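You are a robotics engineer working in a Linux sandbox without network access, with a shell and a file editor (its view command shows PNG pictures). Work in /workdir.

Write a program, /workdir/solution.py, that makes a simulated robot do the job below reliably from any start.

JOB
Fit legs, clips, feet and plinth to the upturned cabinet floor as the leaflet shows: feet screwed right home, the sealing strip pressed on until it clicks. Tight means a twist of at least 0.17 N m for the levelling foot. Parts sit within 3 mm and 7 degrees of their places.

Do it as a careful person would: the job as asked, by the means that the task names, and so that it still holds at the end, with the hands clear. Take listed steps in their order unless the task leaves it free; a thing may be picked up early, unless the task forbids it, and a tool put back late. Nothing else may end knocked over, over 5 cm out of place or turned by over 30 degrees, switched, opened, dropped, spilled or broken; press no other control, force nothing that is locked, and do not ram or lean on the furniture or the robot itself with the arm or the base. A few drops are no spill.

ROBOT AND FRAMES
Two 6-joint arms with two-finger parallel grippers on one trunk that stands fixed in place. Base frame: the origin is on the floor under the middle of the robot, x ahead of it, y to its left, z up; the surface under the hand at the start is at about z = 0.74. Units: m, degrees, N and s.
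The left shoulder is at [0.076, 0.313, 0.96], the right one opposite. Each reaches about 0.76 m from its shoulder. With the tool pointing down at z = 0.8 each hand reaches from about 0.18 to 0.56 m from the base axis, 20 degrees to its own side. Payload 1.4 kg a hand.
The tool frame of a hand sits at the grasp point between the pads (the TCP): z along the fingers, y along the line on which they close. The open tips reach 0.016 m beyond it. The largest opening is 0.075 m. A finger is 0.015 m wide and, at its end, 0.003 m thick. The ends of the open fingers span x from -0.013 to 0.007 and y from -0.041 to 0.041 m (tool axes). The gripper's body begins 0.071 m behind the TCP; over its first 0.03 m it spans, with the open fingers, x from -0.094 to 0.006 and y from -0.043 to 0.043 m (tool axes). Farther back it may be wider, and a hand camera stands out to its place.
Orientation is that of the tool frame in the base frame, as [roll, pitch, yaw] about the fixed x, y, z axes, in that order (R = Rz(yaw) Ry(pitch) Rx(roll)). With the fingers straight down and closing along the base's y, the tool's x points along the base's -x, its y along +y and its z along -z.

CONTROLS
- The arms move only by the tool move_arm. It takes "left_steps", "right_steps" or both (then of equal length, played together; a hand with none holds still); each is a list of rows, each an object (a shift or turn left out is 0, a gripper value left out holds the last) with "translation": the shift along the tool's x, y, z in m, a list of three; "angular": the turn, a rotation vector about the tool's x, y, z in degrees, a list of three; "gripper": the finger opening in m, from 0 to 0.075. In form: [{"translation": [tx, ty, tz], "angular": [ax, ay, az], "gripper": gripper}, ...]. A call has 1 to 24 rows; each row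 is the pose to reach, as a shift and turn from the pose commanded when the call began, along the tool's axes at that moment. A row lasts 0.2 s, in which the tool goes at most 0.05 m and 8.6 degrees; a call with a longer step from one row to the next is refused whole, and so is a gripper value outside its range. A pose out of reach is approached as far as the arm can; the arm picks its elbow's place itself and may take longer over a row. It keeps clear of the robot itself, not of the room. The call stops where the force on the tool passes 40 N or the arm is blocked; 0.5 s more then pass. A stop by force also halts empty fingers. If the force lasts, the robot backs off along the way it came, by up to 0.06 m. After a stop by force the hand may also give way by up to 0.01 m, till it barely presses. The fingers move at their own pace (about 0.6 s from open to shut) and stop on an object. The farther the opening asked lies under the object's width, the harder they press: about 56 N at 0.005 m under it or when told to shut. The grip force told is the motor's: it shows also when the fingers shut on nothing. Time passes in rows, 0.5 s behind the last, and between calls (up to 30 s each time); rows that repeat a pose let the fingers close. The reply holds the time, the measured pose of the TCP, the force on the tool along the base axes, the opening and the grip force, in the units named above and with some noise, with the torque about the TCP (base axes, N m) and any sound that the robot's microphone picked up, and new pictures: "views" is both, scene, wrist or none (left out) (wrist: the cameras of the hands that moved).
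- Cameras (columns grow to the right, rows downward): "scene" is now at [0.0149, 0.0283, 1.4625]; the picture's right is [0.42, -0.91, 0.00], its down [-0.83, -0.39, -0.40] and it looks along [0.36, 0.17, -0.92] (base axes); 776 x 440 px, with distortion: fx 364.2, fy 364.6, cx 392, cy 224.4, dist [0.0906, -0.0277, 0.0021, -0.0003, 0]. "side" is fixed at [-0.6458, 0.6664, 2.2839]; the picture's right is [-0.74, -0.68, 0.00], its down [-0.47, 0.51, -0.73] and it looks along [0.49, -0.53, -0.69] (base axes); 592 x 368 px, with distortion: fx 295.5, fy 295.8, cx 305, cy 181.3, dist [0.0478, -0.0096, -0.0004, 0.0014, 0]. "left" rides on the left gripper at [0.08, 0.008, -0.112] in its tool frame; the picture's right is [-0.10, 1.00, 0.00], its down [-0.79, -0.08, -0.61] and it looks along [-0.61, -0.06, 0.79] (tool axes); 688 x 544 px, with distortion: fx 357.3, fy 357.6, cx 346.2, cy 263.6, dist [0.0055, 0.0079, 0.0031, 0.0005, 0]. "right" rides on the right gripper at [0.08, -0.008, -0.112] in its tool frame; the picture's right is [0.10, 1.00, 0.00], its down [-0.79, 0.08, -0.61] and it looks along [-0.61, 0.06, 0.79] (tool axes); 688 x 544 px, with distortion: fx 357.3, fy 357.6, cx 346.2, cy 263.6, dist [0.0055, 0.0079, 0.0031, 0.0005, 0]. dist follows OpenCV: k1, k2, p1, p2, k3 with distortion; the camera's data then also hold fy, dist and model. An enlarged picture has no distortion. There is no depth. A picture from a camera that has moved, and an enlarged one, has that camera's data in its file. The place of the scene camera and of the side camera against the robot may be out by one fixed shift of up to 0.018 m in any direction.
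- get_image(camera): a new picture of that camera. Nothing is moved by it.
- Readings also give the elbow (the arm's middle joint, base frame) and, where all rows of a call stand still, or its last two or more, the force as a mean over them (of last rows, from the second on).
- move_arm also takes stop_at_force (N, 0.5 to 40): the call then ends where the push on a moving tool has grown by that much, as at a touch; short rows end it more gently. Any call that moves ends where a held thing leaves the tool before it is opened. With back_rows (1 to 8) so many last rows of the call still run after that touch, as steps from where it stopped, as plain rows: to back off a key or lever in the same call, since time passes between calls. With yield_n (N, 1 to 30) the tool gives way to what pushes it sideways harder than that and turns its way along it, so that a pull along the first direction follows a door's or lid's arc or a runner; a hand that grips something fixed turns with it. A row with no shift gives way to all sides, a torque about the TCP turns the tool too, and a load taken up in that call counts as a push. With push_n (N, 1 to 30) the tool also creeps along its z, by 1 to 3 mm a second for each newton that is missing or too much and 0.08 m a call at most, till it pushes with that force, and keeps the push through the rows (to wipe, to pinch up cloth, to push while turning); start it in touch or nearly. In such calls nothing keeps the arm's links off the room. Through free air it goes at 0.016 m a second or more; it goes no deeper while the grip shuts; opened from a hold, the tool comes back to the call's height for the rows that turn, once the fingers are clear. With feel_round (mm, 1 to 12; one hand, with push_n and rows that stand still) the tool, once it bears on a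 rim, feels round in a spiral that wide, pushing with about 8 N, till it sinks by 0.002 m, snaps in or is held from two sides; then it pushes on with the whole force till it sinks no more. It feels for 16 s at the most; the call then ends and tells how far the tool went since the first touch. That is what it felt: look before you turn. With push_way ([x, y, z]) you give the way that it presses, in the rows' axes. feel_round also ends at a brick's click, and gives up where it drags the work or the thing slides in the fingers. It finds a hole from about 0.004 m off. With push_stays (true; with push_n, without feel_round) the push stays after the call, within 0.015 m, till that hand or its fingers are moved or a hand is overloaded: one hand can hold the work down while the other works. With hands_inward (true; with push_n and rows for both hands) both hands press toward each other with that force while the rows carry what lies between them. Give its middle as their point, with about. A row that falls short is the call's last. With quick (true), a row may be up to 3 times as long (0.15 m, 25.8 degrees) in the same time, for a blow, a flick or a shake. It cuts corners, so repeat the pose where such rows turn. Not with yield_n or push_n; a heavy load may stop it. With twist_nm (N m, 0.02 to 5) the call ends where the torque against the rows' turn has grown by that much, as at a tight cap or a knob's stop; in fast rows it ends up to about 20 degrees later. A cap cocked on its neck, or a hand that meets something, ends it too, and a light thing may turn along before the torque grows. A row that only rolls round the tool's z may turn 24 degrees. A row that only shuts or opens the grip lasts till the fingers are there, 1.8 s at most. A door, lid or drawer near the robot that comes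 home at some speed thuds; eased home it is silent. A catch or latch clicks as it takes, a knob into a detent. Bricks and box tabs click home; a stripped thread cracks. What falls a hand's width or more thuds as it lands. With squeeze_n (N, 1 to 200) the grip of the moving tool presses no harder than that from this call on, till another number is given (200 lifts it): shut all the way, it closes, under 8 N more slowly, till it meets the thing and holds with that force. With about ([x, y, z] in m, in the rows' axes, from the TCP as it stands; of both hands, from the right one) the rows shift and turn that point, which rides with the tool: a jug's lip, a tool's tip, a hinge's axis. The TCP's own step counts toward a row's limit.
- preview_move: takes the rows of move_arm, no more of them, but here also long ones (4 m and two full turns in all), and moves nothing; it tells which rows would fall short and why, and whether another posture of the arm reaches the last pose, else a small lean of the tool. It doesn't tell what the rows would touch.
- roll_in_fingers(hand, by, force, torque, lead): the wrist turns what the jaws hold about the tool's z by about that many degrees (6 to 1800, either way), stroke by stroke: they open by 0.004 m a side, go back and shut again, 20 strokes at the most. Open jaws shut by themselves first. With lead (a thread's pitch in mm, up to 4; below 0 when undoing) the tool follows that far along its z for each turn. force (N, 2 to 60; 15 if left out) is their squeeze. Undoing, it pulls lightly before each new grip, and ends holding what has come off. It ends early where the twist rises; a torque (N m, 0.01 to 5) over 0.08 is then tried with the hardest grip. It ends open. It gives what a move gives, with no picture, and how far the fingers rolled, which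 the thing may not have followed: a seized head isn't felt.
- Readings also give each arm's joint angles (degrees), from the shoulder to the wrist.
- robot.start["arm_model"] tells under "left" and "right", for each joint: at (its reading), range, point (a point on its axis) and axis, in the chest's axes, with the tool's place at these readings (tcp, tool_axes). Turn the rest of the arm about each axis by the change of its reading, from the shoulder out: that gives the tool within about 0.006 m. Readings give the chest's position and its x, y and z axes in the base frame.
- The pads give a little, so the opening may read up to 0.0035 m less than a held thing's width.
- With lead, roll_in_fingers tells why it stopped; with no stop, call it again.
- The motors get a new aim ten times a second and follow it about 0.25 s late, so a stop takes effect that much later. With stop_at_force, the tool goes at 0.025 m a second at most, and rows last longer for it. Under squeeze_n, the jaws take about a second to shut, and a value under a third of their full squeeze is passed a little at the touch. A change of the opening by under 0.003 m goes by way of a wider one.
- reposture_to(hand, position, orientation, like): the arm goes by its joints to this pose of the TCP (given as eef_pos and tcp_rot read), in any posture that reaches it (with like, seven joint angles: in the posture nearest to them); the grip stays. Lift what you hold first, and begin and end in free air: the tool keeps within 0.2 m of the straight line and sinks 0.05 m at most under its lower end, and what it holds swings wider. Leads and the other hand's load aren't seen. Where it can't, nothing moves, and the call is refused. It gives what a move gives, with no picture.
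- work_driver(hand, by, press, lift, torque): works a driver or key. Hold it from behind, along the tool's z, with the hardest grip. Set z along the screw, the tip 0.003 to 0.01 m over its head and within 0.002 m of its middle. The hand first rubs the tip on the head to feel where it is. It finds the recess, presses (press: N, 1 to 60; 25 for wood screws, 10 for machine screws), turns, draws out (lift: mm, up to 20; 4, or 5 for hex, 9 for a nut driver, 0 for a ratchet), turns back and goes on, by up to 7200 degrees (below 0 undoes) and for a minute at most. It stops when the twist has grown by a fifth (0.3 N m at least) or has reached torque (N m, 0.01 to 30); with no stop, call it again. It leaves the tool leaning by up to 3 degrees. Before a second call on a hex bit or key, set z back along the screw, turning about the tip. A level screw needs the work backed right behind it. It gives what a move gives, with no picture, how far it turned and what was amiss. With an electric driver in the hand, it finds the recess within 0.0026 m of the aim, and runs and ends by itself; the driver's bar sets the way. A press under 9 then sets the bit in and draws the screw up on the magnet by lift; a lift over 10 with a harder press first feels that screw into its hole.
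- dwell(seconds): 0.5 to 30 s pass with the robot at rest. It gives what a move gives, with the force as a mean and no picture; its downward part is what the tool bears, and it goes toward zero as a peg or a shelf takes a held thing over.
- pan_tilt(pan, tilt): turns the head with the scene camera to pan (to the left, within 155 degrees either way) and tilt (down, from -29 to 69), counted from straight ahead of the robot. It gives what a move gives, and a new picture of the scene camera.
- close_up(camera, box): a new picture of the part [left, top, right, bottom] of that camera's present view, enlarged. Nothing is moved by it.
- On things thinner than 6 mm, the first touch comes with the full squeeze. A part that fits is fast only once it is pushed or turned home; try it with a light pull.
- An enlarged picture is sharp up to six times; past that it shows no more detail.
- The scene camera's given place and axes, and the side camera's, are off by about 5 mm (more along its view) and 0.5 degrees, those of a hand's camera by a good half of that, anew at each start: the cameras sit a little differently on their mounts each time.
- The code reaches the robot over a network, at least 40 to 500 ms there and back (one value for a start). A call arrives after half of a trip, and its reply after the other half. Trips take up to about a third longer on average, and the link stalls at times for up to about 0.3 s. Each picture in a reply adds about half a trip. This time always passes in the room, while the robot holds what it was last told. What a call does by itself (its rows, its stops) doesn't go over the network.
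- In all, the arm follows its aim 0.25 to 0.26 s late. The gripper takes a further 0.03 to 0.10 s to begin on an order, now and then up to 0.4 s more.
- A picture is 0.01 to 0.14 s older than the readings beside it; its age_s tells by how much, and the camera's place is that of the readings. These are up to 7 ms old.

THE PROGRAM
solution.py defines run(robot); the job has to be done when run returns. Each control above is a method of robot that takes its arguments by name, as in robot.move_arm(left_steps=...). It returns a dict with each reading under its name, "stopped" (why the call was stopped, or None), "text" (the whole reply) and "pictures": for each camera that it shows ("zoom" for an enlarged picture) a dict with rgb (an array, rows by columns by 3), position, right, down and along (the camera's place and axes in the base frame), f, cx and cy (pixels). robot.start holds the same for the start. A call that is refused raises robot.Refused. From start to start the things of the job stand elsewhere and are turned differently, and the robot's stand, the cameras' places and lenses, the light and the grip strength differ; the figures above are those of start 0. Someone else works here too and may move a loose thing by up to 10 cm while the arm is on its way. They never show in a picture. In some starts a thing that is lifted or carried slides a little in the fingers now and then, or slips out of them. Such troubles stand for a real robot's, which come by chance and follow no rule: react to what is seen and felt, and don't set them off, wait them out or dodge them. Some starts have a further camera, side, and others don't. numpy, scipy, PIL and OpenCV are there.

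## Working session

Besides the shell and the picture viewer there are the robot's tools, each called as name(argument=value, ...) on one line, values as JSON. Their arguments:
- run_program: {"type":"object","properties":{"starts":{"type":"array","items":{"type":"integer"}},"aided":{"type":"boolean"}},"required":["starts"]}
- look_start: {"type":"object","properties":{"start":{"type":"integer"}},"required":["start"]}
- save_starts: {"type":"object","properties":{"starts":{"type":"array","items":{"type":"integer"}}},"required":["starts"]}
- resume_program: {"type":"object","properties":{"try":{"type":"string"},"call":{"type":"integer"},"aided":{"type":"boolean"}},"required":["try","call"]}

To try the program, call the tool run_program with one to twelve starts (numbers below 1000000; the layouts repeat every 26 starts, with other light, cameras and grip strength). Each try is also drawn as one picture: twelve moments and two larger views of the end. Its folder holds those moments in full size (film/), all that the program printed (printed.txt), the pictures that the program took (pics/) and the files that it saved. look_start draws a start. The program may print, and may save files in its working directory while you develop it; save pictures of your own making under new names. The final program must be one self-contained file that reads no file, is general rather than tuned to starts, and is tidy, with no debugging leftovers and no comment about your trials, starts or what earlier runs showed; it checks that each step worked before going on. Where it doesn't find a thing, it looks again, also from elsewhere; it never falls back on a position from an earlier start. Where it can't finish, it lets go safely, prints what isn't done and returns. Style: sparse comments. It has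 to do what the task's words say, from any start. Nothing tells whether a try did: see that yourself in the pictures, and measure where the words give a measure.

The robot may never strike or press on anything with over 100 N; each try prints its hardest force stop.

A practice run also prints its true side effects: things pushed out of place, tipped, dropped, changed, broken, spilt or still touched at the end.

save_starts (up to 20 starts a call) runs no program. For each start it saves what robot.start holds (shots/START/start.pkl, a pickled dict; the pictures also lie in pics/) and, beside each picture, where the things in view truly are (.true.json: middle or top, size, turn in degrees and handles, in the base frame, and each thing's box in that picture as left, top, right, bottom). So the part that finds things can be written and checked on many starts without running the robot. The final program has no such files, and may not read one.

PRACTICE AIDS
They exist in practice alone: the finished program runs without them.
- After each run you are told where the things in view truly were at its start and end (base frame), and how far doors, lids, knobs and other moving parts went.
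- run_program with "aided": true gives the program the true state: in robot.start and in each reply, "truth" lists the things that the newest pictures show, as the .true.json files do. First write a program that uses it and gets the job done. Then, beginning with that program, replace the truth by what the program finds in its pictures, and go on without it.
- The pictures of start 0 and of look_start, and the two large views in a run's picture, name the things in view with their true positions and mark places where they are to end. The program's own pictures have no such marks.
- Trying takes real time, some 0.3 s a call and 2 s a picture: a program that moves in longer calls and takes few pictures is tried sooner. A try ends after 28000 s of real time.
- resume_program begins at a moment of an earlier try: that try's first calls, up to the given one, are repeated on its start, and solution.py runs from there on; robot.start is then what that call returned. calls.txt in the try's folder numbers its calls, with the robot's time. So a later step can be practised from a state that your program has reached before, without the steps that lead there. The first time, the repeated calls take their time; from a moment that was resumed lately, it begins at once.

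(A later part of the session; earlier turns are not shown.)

View /workdir/out/a.png

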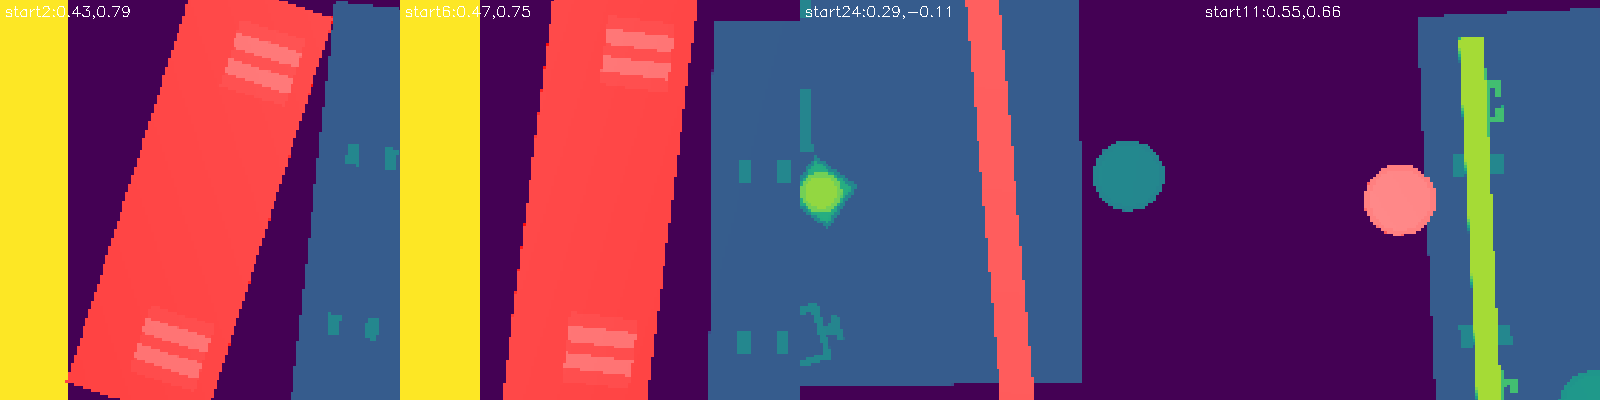

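```bash
cd /workdir && wc src/*.py && cat src/job.py
```

```text
   297   1836  15026 src/arm.py
   269   1881  15051 src/find.py
   114    327   2645 src/geo.py
   553   3226  29141 src/job.py
   125    577   4159 src/parts.py
   216   1711  12591 src/plan.py
   171    976   7887 src/shape.py
   281   1877  15331 src/vision.py
   319   1901  17669 src/world.py
  2345  14312 119500 total


# ---------------------------------------------------------------- choosing what to do

STANDS = {LEG: [I3, ry(94)], CLIP: [I3], FOOT: [I3], PLINTH: [I3], STRIP: [I3, rx(90), rx(-90)]}
MEETINGS = np.array([(0.36, -0.05, 1.0), (0.36, 0.08, 1.0), (0.43, 0.0, 1.02), (0.4, 0.05, 0.95)])


def fewest(costs, count):
    order = np.argsort(costs)[:count]
    return order[np.isfinite(costs[order])]


class Planner:
    """Weighs the ways to take a part up and bring it to a slot: straight, by setting it down, or from hand to hand."""

    def __init__(self, world):
        self.world, self.grasps, self.shunned = world, all_grasps(), []

    def costs(self, arm, poses, widths, terrain, rise=0.05):
        """The costs of any array of tool poses; those like a pose that gave trouble are dearer."""
        flat = poses.reshape(-1, 4, 4)
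        costs = pose_costs(arm, flat, np.broadcast_to(widths, poses.shape[:-2]).ravel(), terrain, rise)
        costs += 8 * np.maximum((root(arm.hand)[1] - flat[:, 1, 3]) * -SIDE[arm.hand], 0)
        for T in (T for other, T in self.shunned if other is arm):
            apart = np.linalg.norm((flat - T)[:, :3] / [0.5, 0.5, 0.5, 0.04], axis=(1, 2))
            costs += 6 * np.exp(-apart ** 2)
        return costs.reshape(poses.shape[:-2])

    def fitting(self, arm, slot, poses, widths, terrain):
        return self.costs(arm, slot.pose @ poses, widths, terrain, max(slot.stages[0] + 15, 50) * MM)

    def finishes(self, slots, terrain):
        """For each arm and grasp, the cost of fitting a part that is held so."""
        grasps = self.grasps[slots[0].shape]
        return {arm: grasps.costs + np.min([self.fitting(arm, slot, grasps.poses, grasps.widths, terrain)[grasps.alike]
                                            for slot in slots], (0, 1)) for arm in self.world.arms.values()}

    def rests(self, shape, terrain, finishes):
        """Poses in which a part can be set down on a free, flat spot, and what it costs to go on from there."""
        count, grasps = 3000, self.grasps[shape]
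        poses = np.array([pose(rz(DICE.uniform(0, 360)) @ STANDS[shape][i % len(STANDS[shape])]) for i in range(count)])
        poses[:, :2, 3] = np.array([0.2, self.world.floor.pose[1, 3] - 0.45]) + DICE.random((count, 2)) * [0.42, 0.9]
        spots = carried(poses, surface(shape))
        top = terrain.height(spots, 6).max(1)
        poses[:, 2, 3] = top - spots[..., 2].min(1)
        on_table = (spots[..., :2] > self.world.extent[0] + 0.03).all((1, 2))
        poses = poses[on_table & (top - terrain.height(spots).min(1) < MM) & (top < TABLE_Z + 0.02)][:250]
        onward = np.full(len(poses), 60.0)
        for arm, finish in finishes.items():
            some = fewest(finish + DICE.random(len(finish)) * 3, 70)
            again = self.costs(arm, poses[:, None] @ grasps.poses[some], grasps.widths[some], terrain)
            onward = np.minimum(onward, (again + finish[some]).min(1, initial=np.inf))
        return poses, onward + 4

    def meeting(self, shape, giver, grasp, width, terrain, finishes):
        """The cost of handing a part over, its pose for that, and the grasp of the hand that takes it."""
        taker, grasps = self.world.other(giver), self.grasps[shape]
        finish = np.minimum(finishes[taker], finishes[giver] + 20)
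        hand = Solids([Frame(grasp, None, HAND)] + [Frame(grasp @ at(0, side * (width + more) / 2 / MM), None, finger.shape)
                                                   for side, finger in zip((-1, 1), giver.fingers) for more in (0, 0.02)])
        some = fewest(finish, 500)
        points = carried(grasps.poses[some], hand_points(grasps.widths[some], grasps.widths[some] + 0.02))
        clear = np.min([hand.distance((points - back * grasps.poses[some, None, :3, 2]).reshape(-1, 3), 0.04)
                        .reshape(points.shape[:2]).min(1) for back in (0, 0.03)], 0)
        costs = np.where(clear > 0.004, finish[some] + 0.05 / np.maximum(clear, MM), np.inf)
        best = fewest(costs + DICE.random(len(costs)), 50)
        some, costs = some[best], costs[best]
        poses = np.tile(np.eye(4), (2500, 1, 1))
        poses[:, :3, :3] = Rotation.random(len(poses), random_state=DICE).as_matrix()
        poses[:, :3, 3] = DICE.choice(MEETINGS, len(poses)) - poses[:, :3, :3] @ shape.middle

        def strain(arm, tools):
            room = np.minimum(arm.roughly(tools)[1], arm.roughly(tools @ at(z=-60))[1])
            return np.where(room > 6, 25 / np.maximum(room, 6), np.inf)

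        given = strain(giver, poses @ grasp)
        poses, given = poses[fewest(given, 600)], given[fewest(given, 600)]
        costs = given[:, None] + strain(taker, poses[:, None] @ grasps.poses[some]) + costs
        for i, j in zip(*np.unravel_index(fewest(costs.ravel(), 400), costs.shape)):
            tools = poses[i] @ np.array([grasp, grasps.poses[some[j]]])
            spots = [*carried(tools, hand_points(OPEN, OPEN)), apply(poses[i], surface(shape))]
            wrists = carried(tools, -TOOL[None])
            if terrain.room(np.concatenate(spots), 0.024) > 0 and np.linalg.norm(wrists[0] - wrists[1]) > 0.16:
                return costs[i, j] + 6, poses[i], some[j]
        return np.inf, None, None

    def pick(self, part, slots, near=None, straight=False):
        """The cost, the arm and the grasp of the best way to take a part up."""
        grasps, terrain = self.grasps[part.shape], self.world.terrain(part)
        finishes, tools = self.finishes(slots, terrain), part.pose @ grasps.poses
        takes = {arm: self.costs(arm, tools, grasps.widths, terrain) for arm in finishes}
        if near is not None:
            takes[near] += np.linalg.norm(tools[:, :3, :3] - near.pose[:3, :3], axis=(1, 2)).clip(0, 0.7) * 4 - 3
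        options = [((takes[arm] + finishes[arm]).min(), arm, (takes[arm] + finishes[arm]).argmin()) for arm in takes]
        if min(option[0] for option in options) > 18 and not straight:
            rests, onward = self.rests(part.shape, terrain, finishes)
            for arm, take in takes.items():
                take = take + grasps.costs
                some = fewest(take + 2 * DICE.random(len(take)), 40)
                puts = self.costs(arm, rests[:, None] @ grasps.poses[some], grasps.widths[some], terrain)
                options += [(take[i] + cost, arm, i) for i, cost in zip(some, (puts + onward[:, None]).min(0, initial=np.inf))]
                options += [(take[i] + self.meeting(part.shape, arm, grasps.poses[i], grasps.widths[i], terrain, finishes)[0],
                             arm, i) for i in some[:16:2]]
        return min(options, key=lambda option: option[0])

    def scoop(self, part):
        """For a plinth that lies on its brackets: the arm, its pose with one fingertip under an edge, and the grasp."""
        terrain, options = self.world.terrain(part), []
        for arm, edge, x, dip, flip in itertools.product(self.world.arms.values(), (0, 100), range(-60, 61, 15),
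                                                         range(24, 47, 4), (0, 180)):
            way = unit((50 - edge) * part.pose[:3, 2] * [1, 1, 0])
            R = np.stack([np.cross(UP, way), UP, way], 1) @ rx(dip)
            tip = np.append(apply(part.pose, np.array([x, 0, edge]) * MM)[:2], TABLE_Z + 0.0045) + 0.012 * way
            T = pose(R, tip) @ at(0, OPEN / 2 / MM, -14.7) @ pose(rz(flip))
            spots = np.concatenate([apply(shifted(T, -back * way), hand_points(OPEN, OPEN)[PROBE[:, 2] < 0]) for back in (0, 0.02)])
            room = min(arm.roughly(T)[1], arm.roughly(shifted(T, 0.05 * UP - 0.02 * way))[1])
            if room > 3 and terrain.room(spots, 0.002) > 0:
                grasps = [at(x, -8, abs(edge - 8)) @ pose(ry(1.8 * edge) @ rz(turn)) for turn in (0, 180)]
                grasp = min(grasps, key=lambda grasp: gap(part.pose @ grasp, T)[1])
                options.append((dip / 6 + abs(x) / 25 + 12 / room - 100 * terrain.room(spots, 0.002), arm, T, way, grasp))
        if not options:
            raise Trouble('no finger fits under the plinth')
        return min(options, key=lambda option: option[0])[1:]

    def strokes(self, foot):
        """The arm that can turn a foot farthest in one stroke, and the grasps along that stroke."""
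        terrain, options = self.world.terrain(foot), []
        for arm, tilt in itertools.product(self.world.arms.values(), range(-60, 61, 10)):
            grasps = np.array([at(z=24) @ pose(rz(-turn) @ ry(180 - tilt)) @ at(z=-3) for turn in range(0, 360, 6)])
            tools = pose(None, foot.pose[:3, 3]) @ grasps
            good = np.tile((self.costs(arm, tools, 0.055, terrain, 0.04) < 11) & (arm.roughly(tools)[1] > 7), 2)
            for first in range(len(grasps)):
                count = np.append(good[first:first + 40], False).argmin()
                options.append((count * (1 - abs(tilt) / 200), arm, np.roll(grasps, -first, 0)[:count]))
        _, arm, grasps = max(options, key=lambda option: option[0])
        if len(grasps) < 6:
            raise Trouble('no hand can turn the foot')
        return arm, grasps


# ---------------------------------------------------------------- the job

THREAD, PITCH = 9.0, 3.0
STAGES = {LEG: (21, 9, -3), CLIP: (78, 66, 53, 16, -3), FOOT: (10, -3), PLINTH: (33, 20, -4), STRIP: (16, 3.5)}
PECKS = np.array([(0, 0, 0), (0, 1, 0), (0, -1, 0), (1, 0, 1), (-1, 0, -1), (0, 0.4, -1), (0, -0.4, 1)])
PECK_SIZE = {LEG: (3, 3, 3), CLIP: (2, 2, 4), FOOT: (3, 3, 0), PLINTH: (2, 1.3, 0.6), STRIP: (0, 1.2, 0.5)}


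class Slot:
    """A part's place on the floor. It is lowered there through the stages (mm); a foot or strip is then made fast."""

    def __init__(self, world, shape, seat):
        self.world, self.shape, self.seat, self.stages = world, shape, seat, STAGES[shape]
        self.fill(None)

    def fill(self, part):
        self.part, self.turned, self.done = part, 0.0, part is not None and self.shape not in (FOOT, STRIP)
        if part is not None:
            part.put(self.pose, self.world.floor)

    @property
    def pose(self):
        return self.world.floor.pose @ self.seat @ at(z=THREAD * (self.shape is FOOT))

    def holds(self, part):
        offset = apply(inv(self.pose), part.middle) / MM - part.shape.middle / MM
        low, high = {FOOT: (-THREAD - 3, 3), STRIP: (-3, 9)}.get(self.shape, (-3, 3))
        return (np.linalg.norm(offset[:2]) < 3 and low < offset[2] < high
                and turn_between(self.shape, part.pose, self.pose) < 7 + 3 * (self.shape is FOOT))


class Job:
    def __init__(self, robot):
        self.world = World(robot)
        self.planner = Planner(self.world)
        self.slots, self.attempt = [], None
        for shape, seats in ((LEG, [at(x, y, LEG_SEAT) for x, y in SOCKETS]),
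                             (CLIP, [at(x, y, LEG_SEAT + CLIP_SEAT) for x, y in SOCKETS[:2]]),
                             (FOOT, [at(x, y, LEG_SEAT + FOOT_SEAT) for x, y in SOCKETS]),
                             (PLINTH, [PLINTH_SEAT]), (STRIP, [PLINTH_SEAT @ STRIP_SEAT])):
            self.slots += [Slot(self.world, shape, seat) for seat in seats]

    def take_stock(self):
        self.world.survey()
        for slot in self.slots:
            if slot.part not in self.world.parts:
                slot.fill(next((part for part in self.world.loose(slot.shape) if slot.holds(part)), None))

    def advance(self):
        """Does the next step in the leaflet's order."""
        shape = next(slot.shape for slot in self.slots if not slot.done)
        slots = [slot for slot in self.slots if slot.shape is shape and not slot.done]
        laden = [arm for arm in self.world.arms.values() if arm.load is not None]
        started = [slot for slot in slots if slot.part is not None]
        if laden:
            self.deliver(laden[0], slots)
        elif started:
            (self.screw if shape is FOOT else self.click)(started[0])
        else:
            self.fetch(slots)

    def fetch(self, slots):
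        world, planner, shape = self.world, self.planner, slots[0].shape
        if not world.loose(shape):
            raise Trouble(f'no {NAME[shape]} is to be seen')
        for straight in (True, False):
            (cost, arm, _), part = min(((planner.pick(part, slots, straight=straight), part) for part in world.loose(shape)),
                                       key=lambda plan: plan[0][0])
            if cost < 18:
                break
        LOG('FETCH', NAME[shape], part.middle, arm.hand, 'cost %.1f' % cost, TRUTH(part))  #D
        if not np.isfinite(cost):
            arm = min(world.arms.values(), key=lambda arm: np.linalg.norm(part.middle - root(arm.hand)))
        studies = world.visit(arm, part)
        if shape is PLINTH and part.pose[2, 1] < -0.8:
            return self.scoop(part, studies)
        near = None
        for _ in range(5):
            cost, arm, index = planner.pick(part, slots, near)
            if not np.isfinite(cost):
                raise Trouble(f'no way to take up the {NAME[shape]}')
            grasp, width = planner.grasps[shape].poses[index], planner.grasps[shape].widths[index]
            above = shifted(part.pose @ grasp, 0.05 * way_out(part.pose @ grasp))
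            distance, turn = gap(arm.pose, above)
            LOG('plan', arm.hand, 'cost %.1f' % cost, 'grasp', grasp[:3, 3] * 1e3, 'tilt in part %.0f world %.0f' % (angle(grasp[:3, 2], -UP), angle(above[:3, 2], -UP)), 'gap %.0f %.0f' % (distance * 1e3, turn))  #D
            self.attempt = arm, part.pose @ grasp
            if near is arm and distance < 0.025 and turn < 25:
                return self.take(arm, part, grasp, width)
            world.park(world.other(arm))
            world.travel(arm, above, OPEN, views='wrist')
            world.examine(arm, part, studies)
            near = arm
        raise Trouble(f'the {NAME[shape]} does not hold still')

    def take(self, arm, part, grasp, width):
        T = part.pose @ grasp
        above, close = (shifted(T, rise * way_out(T)) for rise in (0.05, 0.025))
        arm.line(above, grip=width + PLAY_ROOM, rest=0)
        arm.exit = [above]
        arm.line(close)
        arm.correct(close, np.zeros(3))
        arm.line(T, 0.007)
        LOG('at', tw(T, arm.pose), arm.force)  #D
        if np.linalg.norm(arm.pose[:3, 3] - T[:3, 3]) > 0.006:
            raise Trouble(f'the fingers did not get round the {NAME[part.shape]}')
        self.shut(arm, part, grasp, width)
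        self.lift(arm)

    def shut(self, arm, part, grasp, width):
        arm.grip(0.0)
        LOG('shut %.1f of %.1f' % (arm.width * 1e3, width * 1e3), arm.grip_force, arm.force)  #D
        if not -0.005 < arm.width - width < 0.003:
            raise Trouble(f'the fingers did not shut on the {NAME[part.shape]} as they should')
        arm.hold(part, grasp)

    def lift(self, arm):
        spots = apply(arm.load.pose, surface(arm.load.shape))
        buried = (self.world.terrain().height(spots, 2) - spots[:, 2]).max()
        arm.exit = [shifted(arm.pose, np.clip(buried + 0.015, 0.045, 0.1) * UP)]
        arm.withdraw(views='wrist')
        self.world.check_load(arm)

    def scoop(self, part, studies):
        world = self.world
        for _ in range(2):
            arm, T, way, grasp = self.planner.scoop(part)
            above = shifted(T, 0.05 * UP - 0.02 * way)
            if gap(arm.pose, above)[0] > 0.015:
                world.park(world.other(arm))
                world.travel(arm, above, OPEN, views='wrist')
                world.examine(arm, part, studies)
        arm, T, way, grasp = self.planner.scoop(part)
        before = shifted(T, -0.02 * way)
        arm.exit = [shifted(before, 0.05 * UP), shifted(before, 0.004 * UP)]
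        arm.line(arm.exit[1])
        arm.settle(arm.exit[1])
        arm.line(before, 0.003)
        arm.line(T, 0.004)
        LOG('under', tw(T, arm.pose), arm.force)  #D
        arm.grip(0.0)
        LOG('shut %.1f' % (arm.width * 1e3), arm.grip_force, arm.force)  #D
        if not 0.012 < arm.width < 0.026:
            raise Trouble('the fingers did not shut on the plinth as they should')
        arm.hold(part, grasp)
        arm.exit = [shifted(T, 0.07 * UP)]
        arm.withdraw(views='wrist')
        world.check_load(arm)

    def deliver(self, arm, slots):
        world, planner, part = self.world, self.planner, arm.load
        terrain, shape = world.terrain(), part.shape
        world.park(world.other(arm))
        slots = [slot for slot in slots if slot.shape is shape and slot.part is None]
        same, options = np.array(SAME[shape]), []
        for slot in slots:
            costs = planner.fitting(arm, slot, same @ arm.grasp, arm.width + 0.002, terrain)
            options.append((costs.min(), self.insert, slot, same[costs.argmin()]))
        if min([option[0] for option in options], default=np.inf) > 16:
            finishes = planner.finishes(slots, terrain) if slots else {}
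            rests, onward = planner.rests(shape, terrain, finishes)
            costs = planner.costs(arm, rests @ arm.grasp, arm.width + 0.002, terrain) + onward
            if len(rests):
                options.append((costs.min(), self.set_down, rests[costs.argmin()]))
            if slots:
                cost, *meeting = planner.meeting(shape, arm, arm.grasp, arm.width, terrain, finishes)
                options.append((cost, self.hand_over, *meeting))
        cost, action, *how = min(options, key=lambda option: option[0], default=(np.inf, None))
        LOG('DELIVER', NAME[shape], arm.hand, [(o[1].__name__, round(float(o[0]), 1)) for o in options])  #D
        if not np.isfinite(cost):
            raise Trouble(f'no place for the {NAME[shape]}')
        action(arm, *how)

    def release(self, arm):
        """Lets the part go where it is, and lifts the hand."""
        part, arm.load, T = arm.load, None, arm.pose
        part.put(part.pose)
        arm.exit, arm.trim = [shifted(T, 0.055 * way_out(T))], np.zeros(6)
        arm.follow([T])
        arm.grip(arm.width + PLAY_ROOM + 0.003)
        arm.withdraw(views='wrist')

    def set_down(self, arm, rest):
        part = arm.load
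        self.attempt = arm, rest @ arm.grasp
        self.world.travel(arm, shifted(rest, 0.035 * UP) @ inv(part.local), views='wrist')
        self.world.check_load(arm)
        arm.exit = [arm.pose]
        arm.line(shifted(rest, 0.008 * UP) @ inv(part.local))
        arm.line(shifted(rest, -0.002 * UP) @ inv(part.local), 0.003)
        self.release(arm)

    def hand_over(self, giver, meeting, index):
        world, part, taker = self.world, giver.load, self.world.other(giver)
        grasp, width = (values[index] for values in (self.planner.grasps[part.shape].poses, self.planner.grasps[part.shape].widths))
        world.travel(giver, meeting @ inv(part.local), views='wrist')
        world.check_load(giver, part.shape is PLINTH)
        if turn_between(part.shape, part.pose, meeting) > 25:
            return
        world.travel(taker, part.pose @ grasp @ at(z=-55), OPEN, views='wrist')
        taker.exit, view, held = [taker.pose], world.look(taker), part.local
        part.expect(round_middle(part, 1.5, 4))
        share, _ = world.refit([view], part, 2 * part.spread)
        T, part.local = part.pose @ grasp, held
        if share < 0.45:
            raise Trouble(f'the {taker.hand} hand does not see the {NAME[part.shape]}')
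        taker.line(T @ at(z=-25), grip=width + 0.02)
        taker.correct(T @ at(z=-25), np.zeros(3))
        taker.line(T, 0.007)
        LOG('reach', tw(T, taker.pose), taker.force)  #D
        self.shut(taker, part, grasp, width)
        giver.load, giver.exit, taker.exit = None, [giver.pose @ at(z=-60)], []
        giver.grip(giver.width + 0.02)
        giver.withdraw()
        world.park(giver)
        world.check_load(taker)

    def insert(self, arm, slot, same):
        world, part, (entry, *stages) = self.world, arm.load, slot.stages
        self.attempt = arm, slot.pose @ same @ arm.grasp
        aside, miss = -12 * (part.shape is PLINTH), np.zeros(3)

        def tool(rise, x=0.0, y=0.0, turn=0.0):
            return slot.pose @ at(x, y, rise) @ pose(rz(turn)) @ same @ inv(part.local)

        def point():
            return apply(part.local @ inv(same), np.zeros(3))

        def sinks(rise, offset):
            arm.line(tool(rise, *offset), 0.003)
            LOG('  stage', rise, offset, tw(slot.pose, part.pose @ inv(same)), 'F', arm.force, 'M', arm.moment, HEARD(arm))  #D
            return apply(inv(slot.pose) @ arm.pose, point())[2] / MM < max(rise + 4.5, 3 if part.shape is FOOT else 5)

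        hovers = [tool(entry + 15, 0, 2 * aside)]
        if part.shape is LEG:
            around = np.array([tool(entry + 15, 55 * math.cos(t), 55 * math.sin(t)) for t in np.arange(8) * math.pi / 4])
            hovers += list(around[self.planner.costs(arm, around, arm.width, world.terrain(), 0.02) < 12])
        world.travel(arm, max(hovers, key=lambda T: world.clearness(arm, part, T)), views='wrist')
        world.check_load(arm, part.shape is PLINTH)
        if turn_between(part.shape, part.pose, slot.pose) > 12 or gap(part.pose @ inv(same), slot.pose)[1] > 20:
            return
        arm.exit = [tool(entry + 15, 0, 2 * aside), tool(entry + 2, 0, aside), tool(entry + 2)]
        arm.line(tool(entry + 8, 0, 2 * aside), rest=0)
        arm.follow([blend(*arm.exit[1:], share / 3) for share in range(4)], views='wrist')
        if part.shape is LEG:
            world.look(arm)
        else:
            world.check_load(arm)
        arm.line(tool(entry), 0.005)
        arm.settle(tool(entry), point())
        LOG('  entry', tw(slot.pose, part.pose @ inv(same)), 'F', arm.force)  #D
        for rise in stages:
            for peck in PECKS * PECK_SIZE[part.shape]:
                if peck.any():
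                    arm.line(tool(rise + 13, *(miss + peck)), 0.004)
                    arm.settle(tool(rise + 13, *(miss + peck)), point())
                if sinks(rise, miss + peck):
                    miss = miss + peck
                    break
            else:
                raise Trouble(f'the {NAME[part.shape]} does not go in')
        self.release(arm)
        views = world.views_of(arm, part)
        part.put(slot.pose @ same)
        part.expect(spreads(1.5, (0.8, 0.8, 5)) if part.shape is not LEG else spreads(1, (0.5, 0.5, 1.5)))
        share, _ = world.refit(views, part, spreads(2, (2, 2, 6)))
        if share < 0.45 or not slot.holds(part):
            raise Trouble(f'the {NAME[part.shape]} is not in its place')
        slot.fill(part)
        LOG('FITTED', NAME[part.shape], TRUTH(part))  #D

    def screw(self, slot):
        """Turns a foot in strokes until it is home, and tries it once more."""
        world, foot, firm = self.world, slot.part, False
        arm, grasps = self.planner.strokes(foot)
        LOG('SCREW', arm.hand, len(grasps) * 6, 'tilt %.0f' % angle(grasps[0][:3, 2], -UP))  #D

        def tool(index, sink=0.0):
            return pose(None, foot.pose[:3, 3] - sink * MM * UP) @ grasps[index]

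        self.attempt = arm, tool(0)
        world.park(world.other(arm))
        world.travel(arm, shifted(tool(0), 0.035 * UP), 0.066, views='wrist')
        world.look(arm)
        for _ in range(45):
            arm.exit = [shifted(tool(0), 0.04 * UP)]
            arm.line(tool(0), 0.008, views='wrist')
            world.look(arm)
            arm.settle(tool(0), within=MM)
            arm.grip(0.0)
            if not 0.043 < arm.width < 0.052:
                raise Trouble('the fingers did not shut on the foot as they should')
            start, slow = arm.pose, slot.turned > 360 * (THREAD - 1.2) / PITCH
            count = len(grasps) if slow else min(len(grasps), int(360 * (THREAD - 1.2) / PITCH - slot.turned) // 6 + 4)
            path = [tool(i, 1.2 + PITCH * i / 60) for i in range(count)]
            try:
                arm.follow(path, pace=0.3 if slow else 1, twist_nm=0.22)
                stopped = False
            except Stopped:
                stopped = True
            turn = (20 - heading((arm.pose @ inv(start))[:3, 0])) % 360 - 20
            slot.turned += turn
            LOG('  stroke %.0f total %.0f' % (turn, slot.turned), 'w %.1f' % (arm.width * 1e3), 'F', arm.force, 'M', arm.moment, arm.reply['stopped'], HEARD(arm))  #D
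            foot.local = slot.seat @ at(z=max(THREAD - PITCH * slot.turned / 360, 0))
            arm.exit = [shifted(arm.pose, 0.04 * UP)]
            arm.grip(0.066)
            if arm.adrift:
                arm.anchor()
            if stopped and firm and turn < 20:
                break
            if slot.turned > 1900:
                slot.turned = 0.0
                raise Trouble('the foot does not go down its thread')
            firm = stopped
            world.floor.spread = world.floor.spread + level(*((3, 5) if stopped else (0.3, 0.7)))
            arm.follow([tool(i) for i in range(min(int(turn / 6), count - 1), -1, -1)], rest=0)
        arm.withdraw(views='wrist')
        world.floor.spread = world.floor.spread + level(3, 5)
        view, foot.local = world.look(arm), slot.seat
        foot.expect(spreads(1, (0.5, 0.5, 4)))
        share, _ = world.refit([view], foot, spreads(1, (1, 1, 4)))
        if share < 0.45 or not firm or foot.local[2, 3] - slot.seat[2, 3] > 0.0025:
            raise Trouble('the foot is not right home')
        foot.local, slot.done = slot.seat, True
        LOG('TIGHT', TRUTH(foot))  #D

    def click(self, slot):
        """Presses the strip on with shut fingers."""
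        world, strip = self.world, slot.part
        terrain = world.terrain()
        for x in (0, -90, 90):
            tools = np.array([slot.pose @ at(x, 0, 14) @ pose(rz(turn) @ ry(180 - tilt)) @ at(z=-14.7)
                              for turn in range(0, 360, 15) for tilt in (0, -15, 15, -30, 30)])
            costs = {arm: self.planner.costs(arm, pose(None, 0.012 * UP) @ tools, 0.0, terrain) + 20 * (1 + tools[:, 2, 2])
                     for arm in world.arms.values()}
            arm = min(costs, key=lambda arm: costs[arm].min())
            T = tools[costs[arm].argmin()]
            self.attempt, arm.heard = (arm, T), ''
            world.park(world.other(arm))
            world.travel(arm, shifted(T, 0.03 * UP), 0.0, views='wrist')
            world.look(arm)
            arm.exit = [shifted(T, 0.03 * UP)]
            arm.line(shifted(T, 0.012 * UP))
            arm.settle(shifted(T, 0.012 * UP), (0, 0, 0.0147))
            arm.line(T, 0.003)
            for force in (10, 20, 28, 34):
                arm.press(T, -force * UP, (0, 0, 0.0147))
                LOG('  press', x, force, tw(T, arm.pose), 'F', arm.force, HEARD(arm))  #D
            arm.line(T)
            arm.withdraw()
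        slot.done = True

    def recover(self):
        """Brings the hands back into free air after a trouble."""
        self.planner.shunned += [self.attempt] * (self.attempt is not None)
        self.attempt = None
        for arm in self.world.arms.values():
            part, arm.load = arm.load, None
            arm.grip(0.0 if part else arm.width + (PLAY_ROOM + 0.003) * (arm.grip_force > 3))
            if part and arm.width > 0.006:
                arm.load = part
            elif part:
                self.world.parts.remove(part)
            if arm.adrift and not arm.exit:
                arm.exit = [shifted(arm.pose, 0.02 * UP)]
            arm.withdraw()

    def stand_back(self):
        """Sets down whatever a hand still holds, and takes the hands away."""
        for arm in 3 * list(self.world.arms.values()):
            try:
                if arm.load is not None or arm.exit or arm.adrift:
                    self.recover()
                if arm.load is not None:
                    self.deliver(arm, [])
                self.world.park(arm)
            except (Trouble, self.world.robot.Refused) as trouble:
                print('Trouble:', trouble)

    def run(self):
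        for arm in self.world.arms.values():
            if arm.adrift:
                arm.anchor()
        troubles, unsure, shaken = 0, self.world.floor is None, False
        for _ in range(150):
            try:
                if shaken:
                    self.recover()
                    shaken = False
                if unsure or all(slot.done for slot in self.slots):
                    self.take_stock()
                    unsure = False
                if all(slot.done for slot in self.slots):
                    break
                CHECKPOINT(self)  #D
                self.attempt = None
                self.advance()
            except (Trouble, self.world.robot.Refused) as trouble:
                print('Trouble:', trouble)
                ONTROUBLE(self)  #D
                troubles, unsure, shaken = troubles + 1, True, True
                if troubles > PATIENCE:
                    break
        self.stand_back()
        left = [NAME[slot.shape] for slot in self.slots if not slot.done]
        print('Not done: ' + ', '.join(left) if left else 'All parts are fitted.')


PATIENCE = 25


def run(robot):
    Job(robot).run()
```

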